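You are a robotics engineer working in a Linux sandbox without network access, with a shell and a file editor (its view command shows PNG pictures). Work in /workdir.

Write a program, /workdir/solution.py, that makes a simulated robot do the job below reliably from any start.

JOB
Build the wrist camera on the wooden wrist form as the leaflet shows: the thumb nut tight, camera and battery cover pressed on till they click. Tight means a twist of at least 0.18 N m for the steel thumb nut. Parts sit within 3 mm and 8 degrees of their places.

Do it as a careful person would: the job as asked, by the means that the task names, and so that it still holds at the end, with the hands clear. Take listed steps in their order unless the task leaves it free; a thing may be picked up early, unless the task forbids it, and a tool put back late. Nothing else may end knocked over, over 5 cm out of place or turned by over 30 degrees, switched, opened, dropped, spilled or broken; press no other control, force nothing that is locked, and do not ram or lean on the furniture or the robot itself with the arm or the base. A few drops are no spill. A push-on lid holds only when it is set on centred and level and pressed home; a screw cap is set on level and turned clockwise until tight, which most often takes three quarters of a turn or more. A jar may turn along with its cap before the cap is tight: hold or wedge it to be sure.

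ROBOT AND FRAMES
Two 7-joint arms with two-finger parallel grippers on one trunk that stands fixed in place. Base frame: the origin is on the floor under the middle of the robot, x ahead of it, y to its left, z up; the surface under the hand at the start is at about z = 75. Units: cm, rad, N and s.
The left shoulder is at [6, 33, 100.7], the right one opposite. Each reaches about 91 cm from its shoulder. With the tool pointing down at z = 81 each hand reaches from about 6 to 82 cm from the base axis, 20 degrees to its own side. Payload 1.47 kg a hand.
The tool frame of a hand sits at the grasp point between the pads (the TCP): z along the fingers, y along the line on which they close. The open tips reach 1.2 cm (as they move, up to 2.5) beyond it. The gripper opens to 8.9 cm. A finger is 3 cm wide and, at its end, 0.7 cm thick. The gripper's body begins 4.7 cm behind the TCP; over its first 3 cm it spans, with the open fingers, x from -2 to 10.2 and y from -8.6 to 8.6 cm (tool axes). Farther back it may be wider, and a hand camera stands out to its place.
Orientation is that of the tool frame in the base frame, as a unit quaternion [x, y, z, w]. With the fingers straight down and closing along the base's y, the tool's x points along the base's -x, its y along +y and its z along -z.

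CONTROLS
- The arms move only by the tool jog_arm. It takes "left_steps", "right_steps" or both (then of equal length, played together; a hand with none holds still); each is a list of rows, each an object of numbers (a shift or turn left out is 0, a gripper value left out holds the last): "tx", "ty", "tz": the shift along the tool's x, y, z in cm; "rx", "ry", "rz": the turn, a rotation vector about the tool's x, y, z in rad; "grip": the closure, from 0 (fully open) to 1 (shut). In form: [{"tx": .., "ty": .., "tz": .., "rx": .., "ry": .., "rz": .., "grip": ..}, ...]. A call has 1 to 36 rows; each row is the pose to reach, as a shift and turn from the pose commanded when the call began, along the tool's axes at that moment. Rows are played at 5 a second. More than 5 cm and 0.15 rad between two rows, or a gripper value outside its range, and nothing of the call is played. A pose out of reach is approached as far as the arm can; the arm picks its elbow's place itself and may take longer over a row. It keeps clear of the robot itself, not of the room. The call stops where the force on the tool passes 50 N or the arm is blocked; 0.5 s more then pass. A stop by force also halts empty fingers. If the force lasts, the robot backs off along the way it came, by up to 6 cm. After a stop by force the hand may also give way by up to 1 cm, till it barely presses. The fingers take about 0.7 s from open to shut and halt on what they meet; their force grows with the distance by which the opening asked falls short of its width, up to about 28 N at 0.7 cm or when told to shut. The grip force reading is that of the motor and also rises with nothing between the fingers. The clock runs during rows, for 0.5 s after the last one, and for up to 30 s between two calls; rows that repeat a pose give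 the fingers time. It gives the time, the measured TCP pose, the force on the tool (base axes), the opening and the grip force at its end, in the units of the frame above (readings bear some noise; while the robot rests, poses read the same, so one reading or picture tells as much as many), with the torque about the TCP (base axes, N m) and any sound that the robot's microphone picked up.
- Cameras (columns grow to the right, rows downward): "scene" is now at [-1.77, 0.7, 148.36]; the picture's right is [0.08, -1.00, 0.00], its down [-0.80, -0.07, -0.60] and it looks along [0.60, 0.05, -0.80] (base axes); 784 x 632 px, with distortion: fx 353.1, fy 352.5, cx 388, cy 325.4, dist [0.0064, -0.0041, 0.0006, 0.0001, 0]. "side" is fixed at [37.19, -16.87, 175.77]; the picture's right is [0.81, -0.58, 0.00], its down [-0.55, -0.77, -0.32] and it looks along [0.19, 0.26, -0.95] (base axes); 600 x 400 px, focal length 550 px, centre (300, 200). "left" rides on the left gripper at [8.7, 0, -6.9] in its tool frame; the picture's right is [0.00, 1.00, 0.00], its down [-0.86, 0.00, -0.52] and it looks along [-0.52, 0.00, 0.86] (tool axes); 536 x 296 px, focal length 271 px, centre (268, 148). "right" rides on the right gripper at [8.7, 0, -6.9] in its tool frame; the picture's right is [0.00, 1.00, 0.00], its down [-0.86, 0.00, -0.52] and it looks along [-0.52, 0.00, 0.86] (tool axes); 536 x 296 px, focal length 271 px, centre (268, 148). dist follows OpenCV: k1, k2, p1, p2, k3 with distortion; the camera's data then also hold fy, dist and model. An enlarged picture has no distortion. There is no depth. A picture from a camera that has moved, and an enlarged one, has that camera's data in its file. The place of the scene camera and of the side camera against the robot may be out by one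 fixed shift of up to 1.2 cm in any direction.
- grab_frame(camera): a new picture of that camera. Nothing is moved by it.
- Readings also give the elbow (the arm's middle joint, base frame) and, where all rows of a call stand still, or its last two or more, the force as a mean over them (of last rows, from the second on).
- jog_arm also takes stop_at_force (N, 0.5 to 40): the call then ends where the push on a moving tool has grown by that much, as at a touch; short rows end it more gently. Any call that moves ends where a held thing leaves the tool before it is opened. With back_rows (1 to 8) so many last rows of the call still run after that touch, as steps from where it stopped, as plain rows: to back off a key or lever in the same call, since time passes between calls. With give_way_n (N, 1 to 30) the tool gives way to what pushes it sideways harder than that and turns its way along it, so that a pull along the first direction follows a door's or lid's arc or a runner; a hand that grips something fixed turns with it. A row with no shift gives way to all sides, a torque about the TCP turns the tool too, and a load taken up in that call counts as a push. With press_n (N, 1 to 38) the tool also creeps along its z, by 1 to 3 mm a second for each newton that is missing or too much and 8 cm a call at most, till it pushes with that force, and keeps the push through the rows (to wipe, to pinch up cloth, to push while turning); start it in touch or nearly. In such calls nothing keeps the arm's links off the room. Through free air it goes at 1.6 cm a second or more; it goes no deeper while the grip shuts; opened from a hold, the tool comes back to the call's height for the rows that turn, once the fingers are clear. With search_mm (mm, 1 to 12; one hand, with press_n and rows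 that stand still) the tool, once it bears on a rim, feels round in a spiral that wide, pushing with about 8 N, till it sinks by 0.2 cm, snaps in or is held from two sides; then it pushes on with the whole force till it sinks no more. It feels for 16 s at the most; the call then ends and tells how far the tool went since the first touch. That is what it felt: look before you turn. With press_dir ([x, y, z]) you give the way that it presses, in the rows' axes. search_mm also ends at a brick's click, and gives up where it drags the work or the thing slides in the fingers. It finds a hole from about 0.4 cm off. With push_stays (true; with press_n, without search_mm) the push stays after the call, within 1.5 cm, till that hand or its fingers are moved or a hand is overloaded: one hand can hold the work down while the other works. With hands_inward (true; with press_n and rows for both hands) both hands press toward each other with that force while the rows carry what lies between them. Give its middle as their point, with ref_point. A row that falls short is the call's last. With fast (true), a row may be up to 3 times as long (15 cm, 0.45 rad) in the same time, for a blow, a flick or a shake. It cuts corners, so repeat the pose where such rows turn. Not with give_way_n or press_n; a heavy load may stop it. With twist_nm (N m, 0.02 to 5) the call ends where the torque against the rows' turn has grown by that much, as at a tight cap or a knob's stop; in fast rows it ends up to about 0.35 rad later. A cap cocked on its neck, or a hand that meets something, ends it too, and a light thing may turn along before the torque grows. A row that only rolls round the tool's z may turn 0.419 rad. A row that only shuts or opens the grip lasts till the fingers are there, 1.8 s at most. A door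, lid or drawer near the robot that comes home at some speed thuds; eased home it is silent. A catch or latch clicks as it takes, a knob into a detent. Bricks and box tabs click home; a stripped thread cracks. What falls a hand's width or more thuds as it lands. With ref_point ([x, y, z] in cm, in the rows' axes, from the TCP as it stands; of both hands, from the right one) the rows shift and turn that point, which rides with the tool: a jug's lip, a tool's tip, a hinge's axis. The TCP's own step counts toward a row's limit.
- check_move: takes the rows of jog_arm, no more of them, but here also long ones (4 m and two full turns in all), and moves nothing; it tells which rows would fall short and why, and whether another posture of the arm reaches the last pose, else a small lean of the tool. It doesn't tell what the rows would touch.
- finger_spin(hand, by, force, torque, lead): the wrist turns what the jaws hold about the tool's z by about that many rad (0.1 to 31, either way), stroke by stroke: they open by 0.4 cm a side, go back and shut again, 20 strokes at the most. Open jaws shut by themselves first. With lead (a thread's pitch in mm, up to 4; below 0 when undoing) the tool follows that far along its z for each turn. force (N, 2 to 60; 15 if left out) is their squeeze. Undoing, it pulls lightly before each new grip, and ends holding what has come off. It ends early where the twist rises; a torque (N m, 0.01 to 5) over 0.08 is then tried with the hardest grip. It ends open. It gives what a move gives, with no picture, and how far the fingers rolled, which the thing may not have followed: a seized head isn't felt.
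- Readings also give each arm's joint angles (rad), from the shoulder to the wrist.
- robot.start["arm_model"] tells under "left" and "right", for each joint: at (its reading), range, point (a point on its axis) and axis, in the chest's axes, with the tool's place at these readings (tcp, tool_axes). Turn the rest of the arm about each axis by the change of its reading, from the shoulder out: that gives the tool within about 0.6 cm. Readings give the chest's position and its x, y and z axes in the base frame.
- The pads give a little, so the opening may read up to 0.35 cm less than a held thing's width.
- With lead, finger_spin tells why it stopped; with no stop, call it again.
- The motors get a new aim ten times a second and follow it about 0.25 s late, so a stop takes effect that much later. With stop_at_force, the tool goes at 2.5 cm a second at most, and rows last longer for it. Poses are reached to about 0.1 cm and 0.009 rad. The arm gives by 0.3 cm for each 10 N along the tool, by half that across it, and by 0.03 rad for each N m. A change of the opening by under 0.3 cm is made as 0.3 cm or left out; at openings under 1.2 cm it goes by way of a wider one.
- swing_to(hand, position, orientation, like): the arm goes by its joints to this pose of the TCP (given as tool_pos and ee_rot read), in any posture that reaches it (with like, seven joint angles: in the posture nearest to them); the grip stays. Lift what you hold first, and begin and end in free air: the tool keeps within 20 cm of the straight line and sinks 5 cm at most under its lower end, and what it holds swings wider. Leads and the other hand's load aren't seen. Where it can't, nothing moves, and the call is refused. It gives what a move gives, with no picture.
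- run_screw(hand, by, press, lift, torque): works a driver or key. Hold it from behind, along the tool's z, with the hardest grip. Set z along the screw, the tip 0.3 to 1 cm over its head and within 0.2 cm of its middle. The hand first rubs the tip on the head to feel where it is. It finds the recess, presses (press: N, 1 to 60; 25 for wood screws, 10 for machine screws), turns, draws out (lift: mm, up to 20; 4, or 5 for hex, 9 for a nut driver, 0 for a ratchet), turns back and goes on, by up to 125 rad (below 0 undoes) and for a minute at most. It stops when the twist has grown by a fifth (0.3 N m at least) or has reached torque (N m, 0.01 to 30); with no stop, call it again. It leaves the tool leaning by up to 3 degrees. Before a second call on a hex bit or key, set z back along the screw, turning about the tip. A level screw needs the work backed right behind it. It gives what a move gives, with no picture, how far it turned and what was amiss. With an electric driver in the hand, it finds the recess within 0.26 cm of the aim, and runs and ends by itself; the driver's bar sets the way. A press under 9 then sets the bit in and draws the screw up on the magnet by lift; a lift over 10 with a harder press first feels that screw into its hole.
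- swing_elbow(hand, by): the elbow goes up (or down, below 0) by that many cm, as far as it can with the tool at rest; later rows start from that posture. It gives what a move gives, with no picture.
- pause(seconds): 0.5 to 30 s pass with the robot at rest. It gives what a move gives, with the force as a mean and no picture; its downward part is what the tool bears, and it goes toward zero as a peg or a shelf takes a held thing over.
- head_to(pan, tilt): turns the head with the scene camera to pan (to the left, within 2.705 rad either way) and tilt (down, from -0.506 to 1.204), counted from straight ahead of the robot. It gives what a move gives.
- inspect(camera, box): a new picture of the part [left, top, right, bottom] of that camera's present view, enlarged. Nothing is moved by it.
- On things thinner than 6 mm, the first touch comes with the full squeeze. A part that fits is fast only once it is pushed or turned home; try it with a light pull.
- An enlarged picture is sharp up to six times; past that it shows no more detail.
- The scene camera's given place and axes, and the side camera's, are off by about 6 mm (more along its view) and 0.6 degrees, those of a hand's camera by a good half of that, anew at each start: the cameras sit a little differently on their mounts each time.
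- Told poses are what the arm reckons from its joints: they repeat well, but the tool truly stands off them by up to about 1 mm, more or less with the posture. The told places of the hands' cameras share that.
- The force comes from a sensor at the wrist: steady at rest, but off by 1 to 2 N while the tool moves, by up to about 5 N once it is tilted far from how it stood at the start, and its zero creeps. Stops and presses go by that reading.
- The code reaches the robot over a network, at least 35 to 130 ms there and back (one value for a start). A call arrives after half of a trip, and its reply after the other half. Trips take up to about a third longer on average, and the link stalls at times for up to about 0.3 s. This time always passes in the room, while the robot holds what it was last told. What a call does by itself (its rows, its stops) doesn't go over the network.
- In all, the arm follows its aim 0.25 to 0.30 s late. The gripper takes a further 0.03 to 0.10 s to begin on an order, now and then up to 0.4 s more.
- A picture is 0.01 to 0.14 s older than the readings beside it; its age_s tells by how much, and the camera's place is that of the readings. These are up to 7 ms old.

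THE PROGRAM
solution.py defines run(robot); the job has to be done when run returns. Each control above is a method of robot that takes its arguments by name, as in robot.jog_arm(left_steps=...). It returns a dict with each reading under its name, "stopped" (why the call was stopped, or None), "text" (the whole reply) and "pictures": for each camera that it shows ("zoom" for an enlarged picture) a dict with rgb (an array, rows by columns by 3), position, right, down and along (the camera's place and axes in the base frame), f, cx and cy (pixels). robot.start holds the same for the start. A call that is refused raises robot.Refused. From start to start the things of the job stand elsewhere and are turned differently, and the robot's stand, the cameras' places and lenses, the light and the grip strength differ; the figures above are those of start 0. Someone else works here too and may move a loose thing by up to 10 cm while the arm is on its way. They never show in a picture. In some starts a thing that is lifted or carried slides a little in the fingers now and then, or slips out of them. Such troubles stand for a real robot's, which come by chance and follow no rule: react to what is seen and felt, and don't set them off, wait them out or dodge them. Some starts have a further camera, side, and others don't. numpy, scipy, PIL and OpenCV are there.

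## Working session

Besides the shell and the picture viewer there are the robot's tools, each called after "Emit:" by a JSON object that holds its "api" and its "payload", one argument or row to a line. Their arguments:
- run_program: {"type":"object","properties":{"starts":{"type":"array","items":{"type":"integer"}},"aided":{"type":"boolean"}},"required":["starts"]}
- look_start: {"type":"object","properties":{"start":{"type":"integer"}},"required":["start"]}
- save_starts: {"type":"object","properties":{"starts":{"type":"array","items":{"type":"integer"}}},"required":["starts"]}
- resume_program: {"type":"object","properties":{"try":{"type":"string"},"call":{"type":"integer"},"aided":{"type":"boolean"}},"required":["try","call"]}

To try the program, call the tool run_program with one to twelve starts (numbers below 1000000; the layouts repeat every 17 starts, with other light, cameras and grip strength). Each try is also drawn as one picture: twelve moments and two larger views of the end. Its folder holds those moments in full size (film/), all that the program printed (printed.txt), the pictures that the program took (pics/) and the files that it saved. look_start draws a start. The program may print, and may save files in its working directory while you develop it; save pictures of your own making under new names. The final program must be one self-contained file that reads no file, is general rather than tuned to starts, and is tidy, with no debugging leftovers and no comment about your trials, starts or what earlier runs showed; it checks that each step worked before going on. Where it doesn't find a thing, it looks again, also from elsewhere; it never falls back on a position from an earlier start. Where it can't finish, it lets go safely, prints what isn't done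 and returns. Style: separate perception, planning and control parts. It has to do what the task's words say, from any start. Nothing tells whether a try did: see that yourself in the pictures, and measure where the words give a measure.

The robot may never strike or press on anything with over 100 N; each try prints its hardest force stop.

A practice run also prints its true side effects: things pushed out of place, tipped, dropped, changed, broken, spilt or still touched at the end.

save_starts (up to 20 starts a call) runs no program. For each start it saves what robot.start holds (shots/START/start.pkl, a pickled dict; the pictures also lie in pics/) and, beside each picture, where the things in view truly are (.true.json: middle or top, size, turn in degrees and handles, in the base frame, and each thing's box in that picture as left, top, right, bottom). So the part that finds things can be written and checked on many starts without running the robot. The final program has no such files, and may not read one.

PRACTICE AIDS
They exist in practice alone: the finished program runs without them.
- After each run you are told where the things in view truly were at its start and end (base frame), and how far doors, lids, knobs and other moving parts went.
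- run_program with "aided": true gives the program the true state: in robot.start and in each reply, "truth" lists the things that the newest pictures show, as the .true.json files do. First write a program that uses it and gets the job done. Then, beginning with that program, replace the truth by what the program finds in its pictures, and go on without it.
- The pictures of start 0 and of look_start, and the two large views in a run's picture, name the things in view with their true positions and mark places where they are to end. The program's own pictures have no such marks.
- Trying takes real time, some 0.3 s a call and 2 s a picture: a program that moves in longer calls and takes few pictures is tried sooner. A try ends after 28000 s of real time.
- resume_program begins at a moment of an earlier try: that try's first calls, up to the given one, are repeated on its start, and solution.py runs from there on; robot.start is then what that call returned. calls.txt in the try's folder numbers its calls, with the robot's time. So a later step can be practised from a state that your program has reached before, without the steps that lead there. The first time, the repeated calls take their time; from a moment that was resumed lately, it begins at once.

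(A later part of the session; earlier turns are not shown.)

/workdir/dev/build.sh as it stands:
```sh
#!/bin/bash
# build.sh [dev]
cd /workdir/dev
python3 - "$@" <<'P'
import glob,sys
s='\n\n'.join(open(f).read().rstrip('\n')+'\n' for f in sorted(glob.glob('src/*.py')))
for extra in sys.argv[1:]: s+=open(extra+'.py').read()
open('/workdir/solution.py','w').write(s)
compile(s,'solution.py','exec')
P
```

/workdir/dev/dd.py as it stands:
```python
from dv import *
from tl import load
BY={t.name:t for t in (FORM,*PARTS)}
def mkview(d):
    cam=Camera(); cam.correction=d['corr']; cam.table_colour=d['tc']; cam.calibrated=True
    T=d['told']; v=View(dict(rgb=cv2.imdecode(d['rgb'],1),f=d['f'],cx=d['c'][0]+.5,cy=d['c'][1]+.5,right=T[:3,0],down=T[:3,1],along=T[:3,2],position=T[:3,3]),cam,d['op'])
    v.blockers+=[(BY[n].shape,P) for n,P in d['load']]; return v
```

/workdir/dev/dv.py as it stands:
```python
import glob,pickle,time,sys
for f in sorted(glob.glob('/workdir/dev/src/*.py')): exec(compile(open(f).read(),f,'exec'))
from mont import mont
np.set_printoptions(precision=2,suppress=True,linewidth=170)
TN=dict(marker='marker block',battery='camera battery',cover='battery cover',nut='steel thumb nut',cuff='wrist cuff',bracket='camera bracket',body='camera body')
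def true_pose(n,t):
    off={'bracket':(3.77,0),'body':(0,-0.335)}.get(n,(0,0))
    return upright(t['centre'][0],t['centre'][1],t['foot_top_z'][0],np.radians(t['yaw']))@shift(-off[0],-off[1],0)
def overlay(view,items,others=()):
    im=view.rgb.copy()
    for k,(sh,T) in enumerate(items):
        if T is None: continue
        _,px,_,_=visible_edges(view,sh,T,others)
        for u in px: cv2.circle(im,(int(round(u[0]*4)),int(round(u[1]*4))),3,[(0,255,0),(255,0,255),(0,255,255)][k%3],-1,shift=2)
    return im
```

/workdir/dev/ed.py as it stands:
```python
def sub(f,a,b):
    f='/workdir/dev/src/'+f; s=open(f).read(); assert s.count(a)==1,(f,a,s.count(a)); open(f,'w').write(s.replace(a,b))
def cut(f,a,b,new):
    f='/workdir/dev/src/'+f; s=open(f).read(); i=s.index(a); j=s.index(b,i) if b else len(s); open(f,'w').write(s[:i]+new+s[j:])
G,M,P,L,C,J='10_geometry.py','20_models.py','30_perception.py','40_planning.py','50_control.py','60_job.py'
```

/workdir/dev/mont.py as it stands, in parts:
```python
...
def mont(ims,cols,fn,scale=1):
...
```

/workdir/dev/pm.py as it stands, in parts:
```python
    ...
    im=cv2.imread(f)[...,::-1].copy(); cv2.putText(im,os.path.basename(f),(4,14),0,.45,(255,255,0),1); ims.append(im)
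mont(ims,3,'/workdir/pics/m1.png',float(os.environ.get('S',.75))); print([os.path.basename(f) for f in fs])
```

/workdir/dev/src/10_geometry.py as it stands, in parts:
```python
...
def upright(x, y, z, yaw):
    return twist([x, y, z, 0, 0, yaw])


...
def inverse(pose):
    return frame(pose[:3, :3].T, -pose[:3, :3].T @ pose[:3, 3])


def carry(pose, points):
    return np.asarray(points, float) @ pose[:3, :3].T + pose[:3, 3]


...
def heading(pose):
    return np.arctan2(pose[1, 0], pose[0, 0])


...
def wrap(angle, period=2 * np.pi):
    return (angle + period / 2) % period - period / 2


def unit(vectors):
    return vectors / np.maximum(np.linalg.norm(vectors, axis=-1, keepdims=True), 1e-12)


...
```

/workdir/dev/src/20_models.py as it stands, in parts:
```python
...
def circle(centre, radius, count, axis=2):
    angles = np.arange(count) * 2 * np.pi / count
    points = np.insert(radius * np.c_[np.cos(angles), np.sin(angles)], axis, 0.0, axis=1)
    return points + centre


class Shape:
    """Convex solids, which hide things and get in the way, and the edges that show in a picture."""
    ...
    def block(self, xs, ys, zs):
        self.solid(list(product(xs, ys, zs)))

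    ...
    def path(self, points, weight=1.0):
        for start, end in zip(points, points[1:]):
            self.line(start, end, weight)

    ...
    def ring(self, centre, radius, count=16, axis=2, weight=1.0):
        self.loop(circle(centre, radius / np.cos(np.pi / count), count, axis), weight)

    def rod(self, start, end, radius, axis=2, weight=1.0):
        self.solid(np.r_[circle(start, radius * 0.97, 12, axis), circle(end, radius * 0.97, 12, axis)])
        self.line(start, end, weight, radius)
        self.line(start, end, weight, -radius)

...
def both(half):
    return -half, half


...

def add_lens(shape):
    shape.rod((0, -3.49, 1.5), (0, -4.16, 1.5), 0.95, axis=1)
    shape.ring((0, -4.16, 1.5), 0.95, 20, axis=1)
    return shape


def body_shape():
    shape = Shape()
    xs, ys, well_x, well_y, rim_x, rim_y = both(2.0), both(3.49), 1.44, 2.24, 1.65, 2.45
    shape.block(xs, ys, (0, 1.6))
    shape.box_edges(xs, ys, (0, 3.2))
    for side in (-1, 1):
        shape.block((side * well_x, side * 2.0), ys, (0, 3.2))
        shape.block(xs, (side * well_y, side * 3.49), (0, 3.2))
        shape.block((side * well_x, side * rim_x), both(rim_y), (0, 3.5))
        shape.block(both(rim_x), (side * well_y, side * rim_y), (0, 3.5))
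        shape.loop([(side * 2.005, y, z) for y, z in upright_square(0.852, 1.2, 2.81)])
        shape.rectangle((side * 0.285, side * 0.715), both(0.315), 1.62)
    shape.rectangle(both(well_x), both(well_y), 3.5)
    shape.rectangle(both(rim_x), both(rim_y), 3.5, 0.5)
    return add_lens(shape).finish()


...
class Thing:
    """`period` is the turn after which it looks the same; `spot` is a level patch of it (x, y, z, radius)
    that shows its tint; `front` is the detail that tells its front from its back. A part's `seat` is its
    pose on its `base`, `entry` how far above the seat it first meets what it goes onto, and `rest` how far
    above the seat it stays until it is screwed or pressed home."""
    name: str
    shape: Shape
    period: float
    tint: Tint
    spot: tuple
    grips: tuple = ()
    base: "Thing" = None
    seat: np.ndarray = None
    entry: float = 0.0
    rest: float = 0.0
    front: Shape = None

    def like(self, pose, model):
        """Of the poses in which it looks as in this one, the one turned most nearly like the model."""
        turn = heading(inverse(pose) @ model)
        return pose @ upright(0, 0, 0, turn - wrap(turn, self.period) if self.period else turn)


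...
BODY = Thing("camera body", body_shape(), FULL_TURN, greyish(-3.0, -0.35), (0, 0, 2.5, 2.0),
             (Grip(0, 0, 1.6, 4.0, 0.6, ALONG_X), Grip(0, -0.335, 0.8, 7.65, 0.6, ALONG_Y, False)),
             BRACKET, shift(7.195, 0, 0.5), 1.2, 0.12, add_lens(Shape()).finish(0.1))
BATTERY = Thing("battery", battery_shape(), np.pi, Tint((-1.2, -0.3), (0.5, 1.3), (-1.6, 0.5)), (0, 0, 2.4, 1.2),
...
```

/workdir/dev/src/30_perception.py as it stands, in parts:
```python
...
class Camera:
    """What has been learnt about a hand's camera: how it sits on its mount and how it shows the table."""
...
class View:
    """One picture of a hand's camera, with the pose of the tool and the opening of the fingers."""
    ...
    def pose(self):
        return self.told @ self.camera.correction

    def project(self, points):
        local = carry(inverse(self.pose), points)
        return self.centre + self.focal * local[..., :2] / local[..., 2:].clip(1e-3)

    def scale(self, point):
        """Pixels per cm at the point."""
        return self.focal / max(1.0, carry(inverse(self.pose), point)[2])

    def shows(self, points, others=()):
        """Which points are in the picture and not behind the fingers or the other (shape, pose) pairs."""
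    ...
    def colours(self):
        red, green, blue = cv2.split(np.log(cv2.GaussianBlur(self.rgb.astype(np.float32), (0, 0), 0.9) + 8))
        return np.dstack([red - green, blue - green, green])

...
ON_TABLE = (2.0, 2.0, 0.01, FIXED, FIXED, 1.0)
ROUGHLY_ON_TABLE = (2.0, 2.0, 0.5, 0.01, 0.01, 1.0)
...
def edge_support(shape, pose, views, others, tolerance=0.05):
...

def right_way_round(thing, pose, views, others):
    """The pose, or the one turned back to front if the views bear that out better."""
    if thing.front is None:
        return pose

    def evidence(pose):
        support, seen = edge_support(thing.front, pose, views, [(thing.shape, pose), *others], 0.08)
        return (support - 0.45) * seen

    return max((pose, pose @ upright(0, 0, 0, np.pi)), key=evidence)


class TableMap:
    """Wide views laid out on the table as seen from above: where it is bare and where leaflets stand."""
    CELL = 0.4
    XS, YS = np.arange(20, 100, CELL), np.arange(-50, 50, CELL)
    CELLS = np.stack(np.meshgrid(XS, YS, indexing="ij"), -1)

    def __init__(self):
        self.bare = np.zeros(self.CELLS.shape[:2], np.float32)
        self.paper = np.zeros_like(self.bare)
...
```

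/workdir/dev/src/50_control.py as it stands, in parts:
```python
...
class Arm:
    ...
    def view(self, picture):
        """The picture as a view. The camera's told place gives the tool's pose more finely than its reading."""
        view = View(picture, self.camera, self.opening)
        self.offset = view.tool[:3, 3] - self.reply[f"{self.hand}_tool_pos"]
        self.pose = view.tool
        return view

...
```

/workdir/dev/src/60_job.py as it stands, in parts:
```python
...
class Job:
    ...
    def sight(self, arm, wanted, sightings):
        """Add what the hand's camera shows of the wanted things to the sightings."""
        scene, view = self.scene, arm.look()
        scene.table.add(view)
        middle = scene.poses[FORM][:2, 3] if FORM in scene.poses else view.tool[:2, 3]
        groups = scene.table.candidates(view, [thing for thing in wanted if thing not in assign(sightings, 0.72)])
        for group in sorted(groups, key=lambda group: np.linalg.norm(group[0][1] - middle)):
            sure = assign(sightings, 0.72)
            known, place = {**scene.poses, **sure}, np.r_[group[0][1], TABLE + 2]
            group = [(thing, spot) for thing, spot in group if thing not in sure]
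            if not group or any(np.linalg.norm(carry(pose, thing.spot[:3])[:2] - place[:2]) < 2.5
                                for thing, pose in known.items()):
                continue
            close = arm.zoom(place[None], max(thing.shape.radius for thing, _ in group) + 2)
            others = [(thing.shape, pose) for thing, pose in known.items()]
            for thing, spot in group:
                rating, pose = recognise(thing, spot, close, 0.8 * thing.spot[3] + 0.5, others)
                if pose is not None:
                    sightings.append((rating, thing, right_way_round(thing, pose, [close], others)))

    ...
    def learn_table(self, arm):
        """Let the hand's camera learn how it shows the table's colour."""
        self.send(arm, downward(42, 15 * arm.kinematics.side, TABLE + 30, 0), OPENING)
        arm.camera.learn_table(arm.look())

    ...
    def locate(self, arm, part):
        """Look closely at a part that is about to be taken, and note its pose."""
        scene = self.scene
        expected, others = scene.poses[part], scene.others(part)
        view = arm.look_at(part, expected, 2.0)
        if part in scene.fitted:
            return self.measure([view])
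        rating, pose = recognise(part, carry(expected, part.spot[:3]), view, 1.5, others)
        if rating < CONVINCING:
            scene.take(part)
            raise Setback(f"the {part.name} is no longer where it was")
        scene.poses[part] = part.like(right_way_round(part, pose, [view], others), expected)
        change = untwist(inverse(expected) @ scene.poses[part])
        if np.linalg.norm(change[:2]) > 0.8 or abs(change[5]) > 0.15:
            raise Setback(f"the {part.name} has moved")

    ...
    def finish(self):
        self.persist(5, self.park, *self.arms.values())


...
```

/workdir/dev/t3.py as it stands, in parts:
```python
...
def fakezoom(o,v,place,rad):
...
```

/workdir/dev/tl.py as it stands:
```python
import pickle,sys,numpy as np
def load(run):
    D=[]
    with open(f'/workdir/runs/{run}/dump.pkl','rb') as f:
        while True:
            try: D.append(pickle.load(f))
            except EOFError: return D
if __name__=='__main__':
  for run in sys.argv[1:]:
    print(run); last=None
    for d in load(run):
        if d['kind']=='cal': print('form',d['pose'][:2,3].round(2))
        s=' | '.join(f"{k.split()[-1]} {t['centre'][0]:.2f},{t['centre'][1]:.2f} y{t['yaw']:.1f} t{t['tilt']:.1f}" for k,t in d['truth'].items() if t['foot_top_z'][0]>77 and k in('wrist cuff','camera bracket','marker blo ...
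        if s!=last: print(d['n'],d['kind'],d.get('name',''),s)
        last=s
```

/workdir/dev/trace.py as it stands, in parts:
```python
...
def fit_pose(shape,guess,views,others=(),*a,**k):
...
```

```bash
cd /workdir/dev; cat t3.py | head -30; cat > mkbody.py <<'P'
from dd import *
import json,os
TH={'body':BODY}
def pic(f):
    j=json.load(open(f[:-4]+'.json')); j['rgb']=cv2.imread(f)[...,::-1].copy(); return j
D=[]
def add(p,cam,T,tag):
    v=View(p,cam,8.88); px=v.project(carry(T,BODY.shape.corners))
    if not((px>0).all() and (px<(536,296)).all()): return
    f=fit_pose(BODY.shape,T,[v],(),ON_TABLE if cam.calibrated else ROUGHLY_ON_TABLE,(.9,.6,.4,.25,.15,.1,.1))
    if f.support>.55 and f.seen>.3: D.append((tag,p,cam.correction,cam.table_colour,f.pose))
for run in ['013_start1','013_start2','013_start7','019_start3','019_start4']:
    d=load(run); cams=[]
    for c in d[:2]:
        cam=mkview(c['views'][0]).camera; cams.append(cam)
    Ts=[true_pose('body',x['truth']['camera body']) for x in d if 'camera body' in x['truth']]
    U=[]
    for T in Ts:
        if abs(T[2,3]-75)<.05 and not any(np.allclose(T,u,atol=.15) for u in U): U.append(T)
    for f in sorted(glob.glob(f'/workdir/runs/{run}/pics/*_zoom.png')):
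        p=pic(f); 
        for T in U[:1]:
            n=len(D)
            for cam in cams:
                if len(D)==n: add(p,cam,T,run+'/'+os.path.basename(f))
    print(run,len(D))
for s in range(17,34):
    out,tr=pickle.load(open(f'sv/{s}.pkl','rb')); T=true_pose('body',tr['camera body'])
    for o in out:
        cam=Camera(); cam.learn_table(View(o['full'],cam,8.88))
        for k,z in o.items():
            for p in (z if isinstance(z,list) else list(z.values()) if isinstance(z,dict) and 'rgb' not in z else [z]):
                if isinstance(p,dict) and 'rgb' in p: add(p,cam,T,f'sv{s}/{k}')
print(len(D)); pickle.dump(D,open('body.pkl','wb'))
P
python3 mkbody.py
```

```text
from dv import *
TH=dict(marker=MARKER,battery=BATTERY,cover=COVER,nut=NUT,cuff=CUFF,bracket=BRACKET,body=BODY)
def fakezoom(o,v,place,rad):
    c=np.r_[place,TABLE+2]; k=min(3,296/2/(rad*v.scale(c))); u=v.project(c)+.5
    p=dict(o['full']); p['f']=v.focal*k; p['cx']=268+(268-u[0])*k; p['cy']=148+(148-u[1])*k
    im=np.zeros((296,536,3),np.uint8)
    for t in o['tiles']:
        s=p['f']/t['f']; A=np.array([[s,0,p['cx']-.5-s*(t['cx']-.5)],[0,s,p['cy']-.5-s*(t['cy']-.5)]])
        w=cv2.warpAffine(t['rgb'],A,(536,296),flags=cv2.INTER_LINEAR,borderMode=cv2.BORDER_REPLICATE); m=cv2.dilate(cv2.warpAffine(np.ones((296,536),np.uint8),A,(536,296),flags=cv2.INTER_NEAREST),np.ones((3,3),np.uint8))
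        im[m>0]=w[m>0]
    p['rgb']=im; return View(p,v.camera,8.88)
if __name__=='__main__':
  for s in map(int,sys.argv[1:]):
    out,tr=pickle.load(open(f'sv/{s}.pkl','rb')); cams={h:Camera() for h in HANDS}
    V=[View(o['full'],cams[o['hand']],8.88) for o in out]
    t0=time.time(); M=TableMap(); S=[]; nz=0
    for v in V[:2]: v.camera.learn_table(v)
    oth=[]
    for o,v in zip(out,V):
        M.add(v)
        for things in ([FORM],PARTS):
          for g in M.candidates(v,things):
            z=fakezoom(o,v,g[0][1],max(t.shape.radius for t,p in g)+2); nz+=1
            for t,p in g:
                a,T=recognise(t,p,z,2.5 if t is FORM else 1.75,oth if t is not FORM else ()); S.append((a,t,T))
          f=assign(S)
          if FORM.name in f: oth=[(FORM.shape,f[FORM.name])]
    o=f'{s} z{nz} n{len(S)} form {sorted([round(float(a),2) for a,t,T in S if t is FORM])[::-1][:4]}|'
    for n,th in TH.items():
        T=true_pose(n,tr[TN[n]]); good=0;bad=0;flip=0
013_start1 3
013_start2 10
013_start7 22
019_start3 36
019_start4 43
88
```

```bash
cd /workdir/dev; cat >> mkbody.py <<'P'
from t3 import fakezoom
for s in range(17,34):
    out,tr=pickle.load(open(f'sv/{s}.pkl','rb')); T=true_pose('body',tr['camera body'])
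    for o in out:
        cam=Camera(); v=View(o['full'],cam,8.88); cam.learn_table(v)
        if not v.shows(carry(T,BODY.shape.corners)).all(): continue
        z=fakezoom(o,v,T[:2,3],BODY.shape.radius+2); P_=z.told
        add(dict(rgb=z.rgb,f=z.focal,cx=z.centre[0]+.5,cy=z.centre[1]+.5,right=P_[:3,0],down=P_[:3,1],along=P_[:3,2],position=P_[:3,3]),cam,T,f'fz{s}')
print(len(D)); pickle.dump(D,open('body.pkl','wb'))
P
python3 mkbody.py | tail -1; cat > t11.py <<'P'
from dd import *
D=pickle.load(open('body.pkl','rb')); ims=[]; rows=[]
BOX=Shape(); BOX.block(both(2.0),both(3.49),(0,3.2)); BOX.finish()
for tag,p,corr,tc,T in D:
    cam=Camera(); cam.correction=corr; cam.table_colour=tc; v=View(p,cam,5.2)
    r=[]
    for P_ in (T,T@upright(0,0,0,np.pi)):
        r+=list(edge_support(BODY.front,P_,[v],[(BODY.shape,P_)],0.08))
    rows.append(r)
    e=(r[0]-.45)*r[1]-(r[2]-.45)*r[3]
    if e<.08:
        print(tag,np.round(r,2),round(e,3)); px=v.project(carry(T,BODY.shape.middle)).astype(int); k=int(v.scale(T[:3,3])*5.5)
        im=cv2.getRectSubPix(v.rgb,(2*k,2*k),tuple(map(float,px))); ims.append(cv2.resize(im,(200,200)))
R=np.array(rows); print('true',np.percentile(R[R[:,1]>.15,0],[0,5,25,50]),'false',np.percentile(R[R[:,3]>.15,2],[50,75,95,100]))
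mont(ims[:32],8,'/workdir/pics/m1.png')
P
python3 t11.py
```

```text
115
013_start2/266_zoom.png [0. 0. 0. 0.] 0.0
013_start7/260_zoom.png [0.   0.   0.36 0.78] 0.07
019_start3/239_zoom.png [0. 0. 0. 0.] 0.0
019_start3/370_zoom.png [0.77 0.22 0.57 0.72] -0.012
019_start3/372_zoom.png [0.52 0.11 0.52 0.73] -0.044
019_start3/377_zoom.png [0.74 0.2  0.52 0.73] 0.005
019_start3/381_zoom.png [0.76 0.2  0.51 0.73] 0.018
019_start3/383_zoom.png [0.55 0.11 0.59 0.73] -0.093
019_start3/387_zoom.png [0.74 0.2  0.59 0.73] -0.041
019_start3/389_zoom.png [0.41 0.11 0.59 0.73] -0.104
019_start3/393_zoom.png [0.   0.   0.65 0.74] -0.146
019_start3/410_zoom.png [0.67 0.22 0.58 0.71] -0.041
019_start3/437_zoom.png [0.46 0.2  0.53 0.73] -0.054
019_start4/021_zoom.png [0.   0.   0.36 0.76] 0.068
sv21/full [0. 0. 0. 0.] 0.0
sv26/full [0.57 0.84 0.94 0.07] 0.061
sv26/full [0.49 0.82 0.   0.  ] 0.034
sv27/full [0.4  0.83 0.96 0.05] -0.073
sv28/full [0.07 0.45 0.17 0.76] 0.039
sv32/full [0.49 0.84 0.93 0.05] 0.007
true [0.07 0.49 0.72 0.81] false [0.3  0.4  0.65 0.7 ]
```

View /workdir/pics/m1.png

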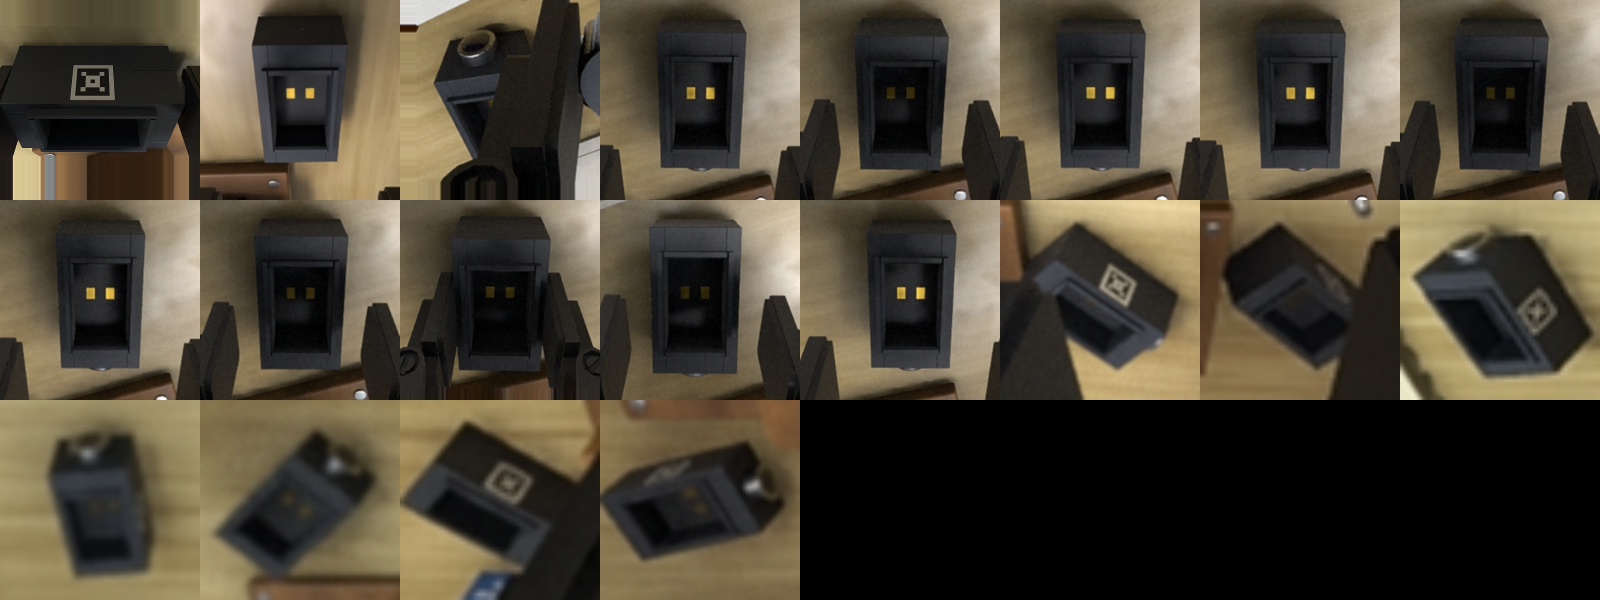

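```bash
cd /workdir/dev; cat > t11.py <<'P'
from dd import *
D=pickle.load(open('body.pkl','rb')); ims=[]; rows=[]
FACE=np.array([(x,-3.49,z) for x,z in product(np.linspace(-1.7,1.7,25),np.linspace(0.4,2.9,19))])
RIM=np.concatenate([circle((0,y,1.5),r,40,1) for y,r in ((-4.16,.88),(-4.16,.78),(-4.0,.95),(-3.8,.95),(-3.6,.95))])
def stat(v,P_):
    eye=carry(inverse(P_),v.pose[:3,3]); facing=-unit(eye-(0,-3.49,1.5))[1]
    pts=carry(P_,FACE); pts=pts[v.shows(pts)]
    if facing<=0.02 or len(pts)<200: return 0,0
    px=v.project(pts).astype(np.float32)[None]
    val=cv2.remap(v.colours[...,2].copy(),px,None,cv2.INTER_LINEAR)[0]
    return facing,np.percentile(val,95)-np.percentile(val,25)
for tag,p,corr,tc,T in D:
    cam=Camera(); cam.correction=corr; cam.table_colour=tc; v=View(p,cam,5.2)
    for k,P_ in enumerate((T,T@upright(0,0,0,np.pi))):
        f,s=stat(v,P_)
        if f: rows.append((k,f,s,v.scale(T[:3,3])))
R=np.array(rows)
for lo,hi in ((0,.1),(.1,.2),(.2,.3),(.3,.4),(.4,1)):
    m=(R[:,1]>=lo)&(R[:,1]<hi)
    print(lo,hi,'lens',np.sort(R[m&(R[:,0]==0),2])[:14],'plain',np.sort(R[m&(R[:,0]==1),2])[::-1][:10])
P
python3 t11.py
```

```text
0 0.1 lens [1.01 1.4 ] plain [0.16 0.16]
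0.1 0.2 lens [0.99 1.05 1.11 1.18 1.19 1.28 1.28 1.32] plain [0.35 0.29 0.24 0.24 0.16 0.12]
0.2 0.3 lens [1.05 1.39] plain [0.66 0.34 0.3  0.29 0.28 0.25 0.22 0.22 0.2  0.12]
0.3 0.4 lens [0.95 1.07 1.09 1.1 ] plain [0.34 0.2 ]
0.4 1 lens [0.76 0.85 0.86 0.88 0.89 0.91 0.96 0.97 1.   1.   1.   1.02 1.02 1.02] plain [0.42 0.35 0.35 0.31 0.29 0.22 0.22 0.19 0.19 0.17]
```

```bash
cd /workdir/dev; python3 - <<'EOF'
from ed import *
cut(P,"def right_way_round","class TableMap",'''def lens_evidence(pose, view, others):
    """Above 0 where the view shows something bright on the camera body's dark front, below 0 where that is plain."""
    facing = -unit(carry(inverse(pose), view.pose[:3, 3]) - BODY_FRONT.mean(0))[1]
    points = carry(pose, BODY_FRONT)
    columns, rows = view.project(points[view.shows(points, others)]).round().astype(int).T
    if facing < 0.05 or len(rows) < 0.6 * len(points):
        return 0.0
    dark, bright = np.percentile(view.colours[rows, columns, 2], (25, 95))
    return facing * (bright - dark - 0.58)


def right_way_round(thing, pose, view, others):
    """The pose, turned back to front if the view speaks for that, and whether the view settles it."""
    if thing is not BODY:
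        return pose, True
    turned = pose @ upright(0, 0, 0, np.pi)
    evidence = lens_evidence(pose, view, others) - lens_evidence(turned, view, others)
    return turned if evidence < -0.03 else pose, abs(evidence) > 0.03


''')
cut(M,"def add_lens","def body_shape","BODY_FRONT = np.array(list(product(np.linspace(-1.7, 1.7, 25), [-3.49], np.linspace(0.4, 2.9, 19))))\n\n\n")
sub(M,"    return add_lens(shape).finish()","    shape.rod((0, -3.49, 1.5), (0, -4.16, 1.5), 0.95, axis=1)\n    shape.ring((0, -4.16, 1.5), 0.95, 20, axis=1)\n    return shape.finish()")
sub(M,", 1.2, 0.12, add_lens(Shape()).finish(0.1))",", 1.2, 0.12)")
sub(M,"    front: Shape = None\n","")
cut(M,'''    that shows its tint; `front`''','''    name: str
    shape''','''    that shows its tint. A part's `seat` is its pose on its `base`, `entry` how far above the seat it first meets
    what it goes onto, and `rest` how far above the seat it stays until it is screwed or pressed home."""
''')
sub(J,'''                    sightings.append((rating, thing, right_way_round(thing, pose, [close], others)))''','''                    pose, settled = right_way_round(thing, pose, close, others)
                    sightings.append((rating if settled else min(rating, 0.55), thing, pose))''')
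sub(J,'''        scene.poses[part] = part.like(right_way_round(part, pose, [view], others), expected)
''','''        if part is BODY and abs(wrap(heading(pose) - heading(expected))) > np.pi / 2:
            pose = pose @ upright(0, 0, 0, np.pi)
        scene.poses[part] = right_way_round(part, part.like(pose, expected), view, others)[0]
''')
EOF
./build.sh trace; cat > t11.py <<'P'
from dd import *
D=pickle.load(open('body.pkl','rb')); import collections; c=collections.Counter()
for tag,p,corr,tc,T in D:
    cam=Camera(); cam.correction=corr; cam.table_colour=tc; v=View(p,cam,5.2)
    q,s=right_way_round(BODY,T,v,()); c[(bool(s),np.allclose(q,T))]+=1
    if not np.allclose(q,T): print(tag)
print(c)
P
python3 t11.py
```

```text
Counter({(True, True): 78, (False, True): 37})
```

Emit:
{"api": "run_program", "payload": {
  "starts": [3,5,6,8,9,10,11,12],
  "aided": true
}}

```text
start 3: the program ran to its end; ended at 632 s after 470 calls; force stops 0; side effects: none; picture: runs/020_start3/film.png
truly, at the start (base frame, cm): wrist cuff middle [71.9, 6.1, 79.4], turned -178.0 degrees; camera bracket middle [77.5, 22.8, 75.8], turned 39.0 degrees; marker block middle [65.2, 21.5, 76.6], turned -171.0 degrees; camera battery middle [51.3, -14.7, 76.3], turned 160.0 degrees; steel thumb nut middle [55.3, -4.0, 75.7], turned -117.0 degrees; camera body middle [75.9, -11.7, 76.7], turned -108.0 degrees; battery cover middle [70.7, -24.6, 75.8], turned -146.0 degrees; memory stick middle [45.0, 55.9, 77.4], turned -90.0 degrees; heat sink middle [33.5, 65.0, 76.0], turned -84.0 degrees; cooler fan middle [33.5, 55.0, 75.6], turned -100.0 degrees; drive card middle [45.0, 52.3, 77.1], turned 0.0 degrees; card holder middle [45.0, 58.5, 76.0], turned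 -90.0 degrees; black thumb nut middle [55.0, 53.5, 75.7], turned 90.0 degrees; main board middle [36.5, 80.0, 77.5], turned -90.0 degrees; black thumb nut middle [60.5, 53.5, 75.7], turned 90.0 degrees; computer chassis middle [53.5, 80.0, 79.3], turned -90.0 degrees
truly, at the end (base frame, cm): wrist cuff middle [63.6, -3.0, 81.6], turned -89.0 degrees; camera bracket middle [63.6, -6.7, 82.0], turned -90.0 degrees; marker block middle [63.6, -3.0, 83.3], turned -90.0 degrees; camera battery middle [63.6, -10.1, 84.6], turned -90.0 degrees; steel thumb nut middle [63.6, -3.0, 85.6], turned -171.0 degrees; camera body middle [63.3, -10.1, 83.4], turned -90.0 degrees; battery cover middle [63.6, -10.1, 85.7], turned 90.0 degrees; cooler fan middle [33.5, 55.0, 75.6], turned -100.0 degrees; drive card middle [45.0, 52.3, 77.1], turned 0.0 degrees; memory stick middle [45.0, 55.9, 77.4], turned -90.0 degrees; card holder middle [45.0, 58.5, 76.0], turned -90.0 degrees; heat sink middle [33.5, 65.0, 76.0], turned -84.0 degrees; black thumb nut middle [55.0, 53.5, 75.7], turned 90.0 degrees
Setback: the camera bracket slipped out of the fingers.
Setback: the thumb nut is no longer where it was.
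The wrist camera is built.

start 5: the program ran to its end; ended at 539 s after 443 calls; force stops 0; side effects: none; picture: runs/020_start5/film.png
truly, at the start (base frame, cm): wrist cuff middle [59.2, 27.0, 79.4], turned -73.0 degrees; camera bracket middle [49.1, 14.8, 75.8], turned -137.0 degrees; marker block middle [74.4, 35.1, 76.6], turned 129.0 degrees; camera battery middle [61.6, 19.0, 76.3], turned 100.0 degrees; steel thumb nut middle [47.6, 2.6, 75.7], turned 28.0 degrees; camera body middle [49.7, -22.5, 76.7], turned 168.0 degrees; battery cover middle [59.5, -22.9, 75.8], turned 13.0 degrees
truly, at the end (base frame, cm): wrist cuff middle [63.6, 7.0, 81.6], turned -89.0 degrees; camera bracket middle [63.6, 3.2, 82.0], turned -90.0 degrees; marker block middle [63.5, 7.0, 83.3], turned 90.0 degrees; camera battery middle [63.5, -0.2, 84.6], turned -90.0 degrees; steel thumb nut middle [63.6, 7.0, 85.6], turned 3.0 degrees; camera body middle [63.2, -0.2, 83.4], turned -90.0 degrees; battery cover middle [63.6, -0.2, 85.7], turned 90.0 degrees; drive card middle [45.0, 62.3, 77.1], turned 0.0 degrees; cooler fan middle [33.5, 65.0, 75.6], turned -100.0 degrees; memory stick middle [45.0, 65.9, 77.4], turned -90.0 degrees; card holder middle [45.0, 68.5, 76.0], turned -90.0 degrees
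The wrist camera is built.

start 6: the program ran to its end; ended at 310 s after 224 calls; force stops 0; side effects: none; picture: runs/020_start6/film.png
truly, at the start (base frame, cm): wrist cuff middle [71.5, -20.9, 79.4], turned 141.0 degrees; camera bracket middle [43.0, 4.7, 75.8], turned -129.0 degrees; marker block middle [49.2, 15.8, 76.6], turned -179.0 degrees; camera battery middle [52.1, -28.7, 76.3], turned -92.0 degrees; steel thumb nut middle [71.9, -31.6, 75.7], turned 101.0 degrees; camera body middle [48.1, -8.5, 76.7], turned 83.0 degrees; battery cover middle [56.8, -17.4, 75.8], turned -58.0 degrees; charging box lid middle [62.5, -44.5, 76.7], turned 0.0 degrees
truly, at the end (base frame, cm): wrist cuff middle [58.5, -3.0, 81.6], turned 90.0 degrees; camera bracket middle [58.5, -6.7, 82.0], turned -90.0 degrees; marker block middle [58.5, -3.1, 83.3], turned 91.0 degrees; camera battery middle [52.1, -28.7, 76.3], turned -92.0 degrees; steel thumb nut middle [78.7, -34.7, 75.7], turned 92.0 degrees; camera body middle [48.1, -8.5, 76.7], turned 83.0 degrees; battery cover middle [56.8, -17.4, 75.8], turned -58.0 degrees; drive card middle [40.0, 52.3, 77.1], turned 0.0 degrees; cooler fan middle [28.5, 55.0, 75.6], turned -100.0 degrees; memory stick middle [40.0, 55.9, 77.4], turned -90.0 degrees; card holder middle [40.0, 58.5, 76.0], turned -90.0 degrees; black thumb nut middle [50.0, 53.5, 75.7], turned 90.0 degrees; heat sink middle [28.5, 65.0, 76.0], turned -84.0 degrees; black thumb nut middle [55.5, 53.5, 75.7], turned 90.0 degrees; charging box lid middle [62.5, -44.5, 76.7], turned 0.0 degrees
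Setback: the marker block slipped out of the fingers.
Setback: the thumb nut is no longer where it was.
Setback: no hand can bring the thumb nut to its place.
Setback: no hand can bring the thumb nut to its place.
Setback: no hand can bring the thumb nut to its place.
Setback: no hand can bring the thumb nut to its place.
Setback: no hand can bring the thumb nut to its place.
Setback: no hand can bring the thumb nut to its place.
Setback: no hand can bring the thumb nut to its place.
Setback: no hand can bring the thumb nut to its place.
Giving up: no hand can bring the thumb nut to its place.
Not fitted: thumb nut, camera body, battery, battery cover.

start 8: the program ran to its end; ended at 870 s after 649 calls; force stops 0; side effects: none; picture: runs/020_start8/film.png
truly, at the start (base frame, cm): wrist cuff middle [52.3, 10.2, 79.4], turned -97.0 degrees; camera bracket middle [66.0, 31.8, 75.8], turned -129.0 degrees; marker block middle [52.2, 37.6, 76.6], turned 101.0 degrees; camera battery middle [58.2, -8.9, 76.3], turned 37.0 degrees; steel thumb nut middle [65.8, 19.7, 75.7], turned -48.0 degrees; camera body middle [73.5, -1.7, 76.7], turned 80.0 degrees; battery cover middle [66.1, -19.6, 75.8], turned 3.0 degrees; charging box lid middle [67.5, -29.5, 76.7], turned 0.0 degrees
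truly, at the end (base frame, cm): wrist cuff middle [63.5, 12.0, 81.6], turned -89.0 degrees; camera bracket middle [63.5, 8.2, 82.0], turned -91.0 degrees; marker block middle [63.6, 12.0, 83.3], turned 89.0 degrees; camera battery middle [63.6, 5.3, 86.2], turned -2.0 degrees; steel thumb nut middle [63.5, 12.0, 85.6], turned 108.0 degrees; camera body middle [63.1, 4.8, 83.4], turned -91.0 degrees; battery cover middle [66.1, -19.6, 75.8], turned 3.0 degrees; cooler fan middle [33.5, 70.0, 75.6], turned -100.0 degrees; charging box middle [62.0, -52.0, 79.1], turned -90.0 degrees
Setback: the battery slipped out of the fingers.
Setback: the battery slipped out of the fingers.
Setback: the battery is no longer where it was.
Setback: the battery is no longer where it was.
Setback: the battery is no longer where it was.
Setback: there is no clear way for the hand.
Setback: there is no clear way for the hand.
Setback: there is no clear way for the hand.
Setback: there is no clear way for the hand.
Giving up: there is no clear way for the hand.
Not fitted: battery, battery cover.

start 9: the program ran to its end; ended at 519 s after 357 calls; force stops 0; side effects: none; picture: runs/020_start9/film.png
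truly, at the start (base frame, cm): wrist cuff middle [44.7, 0.2, 79.4], turned -81.0 degrees; camera bracket middle [66.9, 20.4, 75.8], turned 142.0 degrees; marker block middle [33.4, 7.3, 76.6], turned -33.0 degrees; camera battery middle [35.9, -25.2, 76.3], turned 24.0 degrees; steel thumb nut middle [72.9, -5.4, 75.7], turned -61.0 degrees; camera body middle [57.9, -25.2, 76.7], turned -84.0 degrees; battery cover middle [49.9, -13.1, 75.8], turned -122.0 degrees
truly, at the end (base frame, cm): wrist cuff middle [58.6, 2.1, 81.6], turned -90.0 degrees; camera bracket middle [58.5, -1.7, 82.0], turned -92.0 degrees; marker block middle [58.7, 2.1, 83.3], turned -93.0 degrees; camera battery middle [35.9, -25.2, 76.3], turned 24.0 degrees; steel thumb nut middle [58.7, 2.1, 85.6], turned -92.0 degrees; camera body middle [57.9, -25.2, 76.7], turned -84.0 degrees; battery cover middle [49.9, -13.1, 75.8], turned -122.0 degrees; drive card middle [40.0, 57.3, 77.1], turned 0.0 degrees; cooler fan middle [28.5, 60.0, 75.6], turned -100.0 degrees; memory stick middle [40.0, 60.9, 77.4], turned -90.0 degrees; card holder middle [40.0, 63.5, 76.0], turned -90.0 degrees; black thumb nut middle [50.0, 58.5, 75.7], turned 90.0 degrees; heat sink middle [28.5, 70.0, 76.0], turned -84.0 degrees; charging box lid middle [62.5, -39.5, 76.7], turned 0.0 degrees
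Setback: the thumb nut has moved.
Setback: the thumb nut slipped out of the fingers.
Setback: the nut does not get tight.
Setback: no hand can reach the thumb nut on the form.
Setback: no hand can reach the thumb nut on the form.
Setback: no hand can reach the thumb nut on the form.
Setback: no hand can reach the thumb nut on the form.
Setback: no hand can reach the thumb nut on the form.
Setback: no hand can reach the thumb nut on the form.
Giving up: no hand can reach the thumb nut on the form.
Not fitted: thumb nut, camera body, battery, battery cover.

start 10: the program ran to its end; ended at 581 s after 443 calls; force stops 0; side effects: none; picture: runs/020_start10/film.png
truly, at the start (base frame, cm): wrist cuff middle [50.7, 8.2, 79.4], turned -102.0 degrees; camera bracket middle [70.7, 17.1, 75.8], turned 96.0 degrees; marker block middle [49.1, 21.4, 76.6], turned -50.0 degrees; camera battery middle [66.2, -24.7, 76.3], turned -61.0 degrees; steel thumb nut middle [49.6, -24.9, 75.7], turned -71.0 degrees; camera body middle [46.8, -4.1, 76.7], turned -139.0 degrees; battery cover middle [64.0, -13.6, 75.8], turned -149.0 degrees; charging box lid middle [62.5, -39.5, 76.7], turned 0.0 degrees
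truly, at the end (base frame, cm): wrist cuff middle [58.5, 2.0, 81.6], turned -89.0 degrees; camera bracket middle [58.7, -1.8, 82.0], turned -89.0 degrees; marker block middle [58.6, 2.0, 83.3], turned -89.0 degrees; camera battery middle [58.7, -5.2, 84.6], turned 91.0 degrees; steel thumb nut middle [58.5, 2.0, 85.6], turned 166.0 degrees; camera body middle [58.4, -5.2, 83.4], turned -89.0 degrees; battery cover middle [58.8, -5.2, 85.7], turned -89.0 degrees; drive card middle [40.0, 57.3, 77.1], turned 0.0 degrees; cooler fan middle [28.5, 60.0, 75.6], turned -100.0 degrees; memory stick middle [40.0, 60.9, 77.4], turned -90.0 degrees; card holder middle [40.0, 63.5, 76.0], turned -90.0 degrees; black thumb nut middle [50.0, 58.5, 75.7], turned 90.0 degrees; heat sink middle [28.5, 70.0, 76.0], turned -84.0 degrees; charging box lid middle [62.5, -39.5, 76.7], turned 0.0 degrees; black thumb nut middle [55.5, 58.5, 75.7], turned 90.0 degrees
Setback: the thumb nut slipped out of the fingers.
The wrist camera is built.

start 11: the program ran to its end; ended at 681 s after 499 calls; force stops 0; side effects: none; picture: runs/020_start11/film.png
truly, at the start (base frame, cm): wrist cuff middle [63.6, 8.8, 79.4], turned -12.0 degrees; camera bracket middle [68.7, 22.5, 75.8], turned 78.0 degrees; marker block middle [53.7, 21.4, 76.6], turned 110.0 degrees; camera battery middle [71.7, -16.9, 76.3], turned 176.0 degrees; steel thumb nut middle [46.8, -7.8, 75.7], turned -57.0 degrees; camera body middle [63.0, -14.6, 76.7], turned 136.0 degrees; battery cover middle [50.8, -20.0, 75.8], turned 156.0 degrees; charging box lid middle [62.5, -39.5, 76.7], turned 0.0 degrees
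truly, at the end (base frame, cm): wrist cuff middle [58.5, 2.0, 81.6], turned 91.0 degrees; camera bracket middle [58.7, -1.8, 82.0], turned -88.0 degrees; marker block middle [58.6, 2.0, 83.3], turned 92.0 degrees; camera battery middle [58.9, -5.2, 84.6], turned 92.0 degrees; steel thumb nut middle [58.5, 2.0, 85.6], turned -95.0 degrees; camera body middle [58.5, -5.2, 83.4], turned -88.0 degrees; battery cover middle [58.9, -5.2, 85.7], turned -88.0 degrees; drive card middle [40.0, 57.3, 77.1], turned 0.0 degrees; cooler fan middle [28.5, 60.0, 75.6], turned -100.0 degrees; memory stick middle [40.0, 60.9, 77.4], turned -90.0 degrees; card holder middle [40.0, 63.5, 76.0], turned -90.0 degrees; black thumb nut middle [50.0, 58.5, 75.7], turned 90.0 degrees; heat sink middle [28.5, 70.0, 76.0], turned -84.0 degrees; charging box lid middle [62.5, -39.5, 76.7], turned 0.0 degrees; black thumb nut middle [55.5, 58.5, 75.7], turned 90.0 degrees
Setback: the place chosen for the camera bracket is not free.
Setback: the place chosen for the camera bracket is not free.
Setback: the thumb nut slipped out of the fingers.
Setback: the battery cover slipped out of the fingers.
The wrist camera is built.

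start 12: the program ran to its end; ended at 612 s after 462 calls; force stops 0; side effects: none; picture: runs/020_start12/film.png
truly, at the start (base frame, cm): wrist cuff middle [69.1, -17.5, 79.4], turned -117.0 degrees; camera bracket middle [62.8, 10.6, 75.8], turned -89.0 degrees; marker block middle [53.6, 8.0, 76.6], turned -50.0 degrees; camera battery middle [40.5, -4.0, 76.3], turned 50.0 degrees; steel thumb nut middle [72.8, -0.1, 75.7], turned 129.0 degrees; camera body middle [43.7, -17.9, 76.7], turned -34.0 degrees; battery cover middle [57.3, -34.1, 75.8], turned -129.0 degrees; charging box lid middle [62.5, -44.5, 76.7], turned 0.0 degrees
truly, at the end (base frame, cm): wrist cuff middle [58.5, -3.0, 81.6], turned -89.0 degrees; camera bracket middle [58.7, -6.7, 82.0], turned -88.0 degrees; marker block middle [58.6, -3.0, 83.3], turned -88.0 degrees; camera battery middle [58.8, -10.1, 84.6], turned -88.0 degrees; steel thumb nut middle [58.5, -3.0, 85.6], turned -105.0 degrees; camera body middle [58.4, -10.2, 83.4], turned -88.0 degrees; battery cover middle [58.8, -10.2, 85.7], turned 92.0 degrees; drive card middle [40.0, 52.3, 77.1], turned 0.0 degrees; cooler fan middle [28.5, 55.0, 75.6], turned -100.0 degrees; memory stick middle [40.0, 55.9, 77.4], turned -90.0 degrees; card holder middle [40.0, 58.5, 76.0], turned -90.0 degrees; black thumb nut middle [50.0, 53.5, 75.7], turned 90.0 degrees; heat sink middle [28.5, 65.0, 76.0], turned -84.0 degrees; black thumb nut middle [55.5, 53.5, 75.7], turned 90.0 degrees; charging box lid middle [62.5, -44.5, 76.7], turned 0.0 degrees
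Setback: the camera body is no longer where it was.
The wrist camera is built.
```

```bash
cd /workdir/dev; ls; wc -l src/*.py
```

```text
b1.pkl
b1.py
b2.pkl
b2.py
body.pkl
build.sh
bundle.py
dd.py
dv.py
e1.py
e2.py
e3.py
e4.py
e5.py
ed.py
fitlib.py
kin.py
lg.py
mkbody.py
mont.py
o1
o2
ovm.py
pm.py
pmodels.py
ring0.pkl
ring1.pkl
sm.sh
sol_013.py
src
src_v13
sv
t1.py
t10.py
t11.py
t2.py
t3.py
t4.py
t5.py
t6.py
t7.py
t8.py
t9.py
tl.py
trace.py
x1.py
xbase.py
y1.py
y2.py
   92 src/10_geometry.py
  356 src/20_models.py
  438 src/30_perception.py
  308 src/40_planning.py
  136 src/50_control.py
  355 src/60_job.py
 1685 total
```

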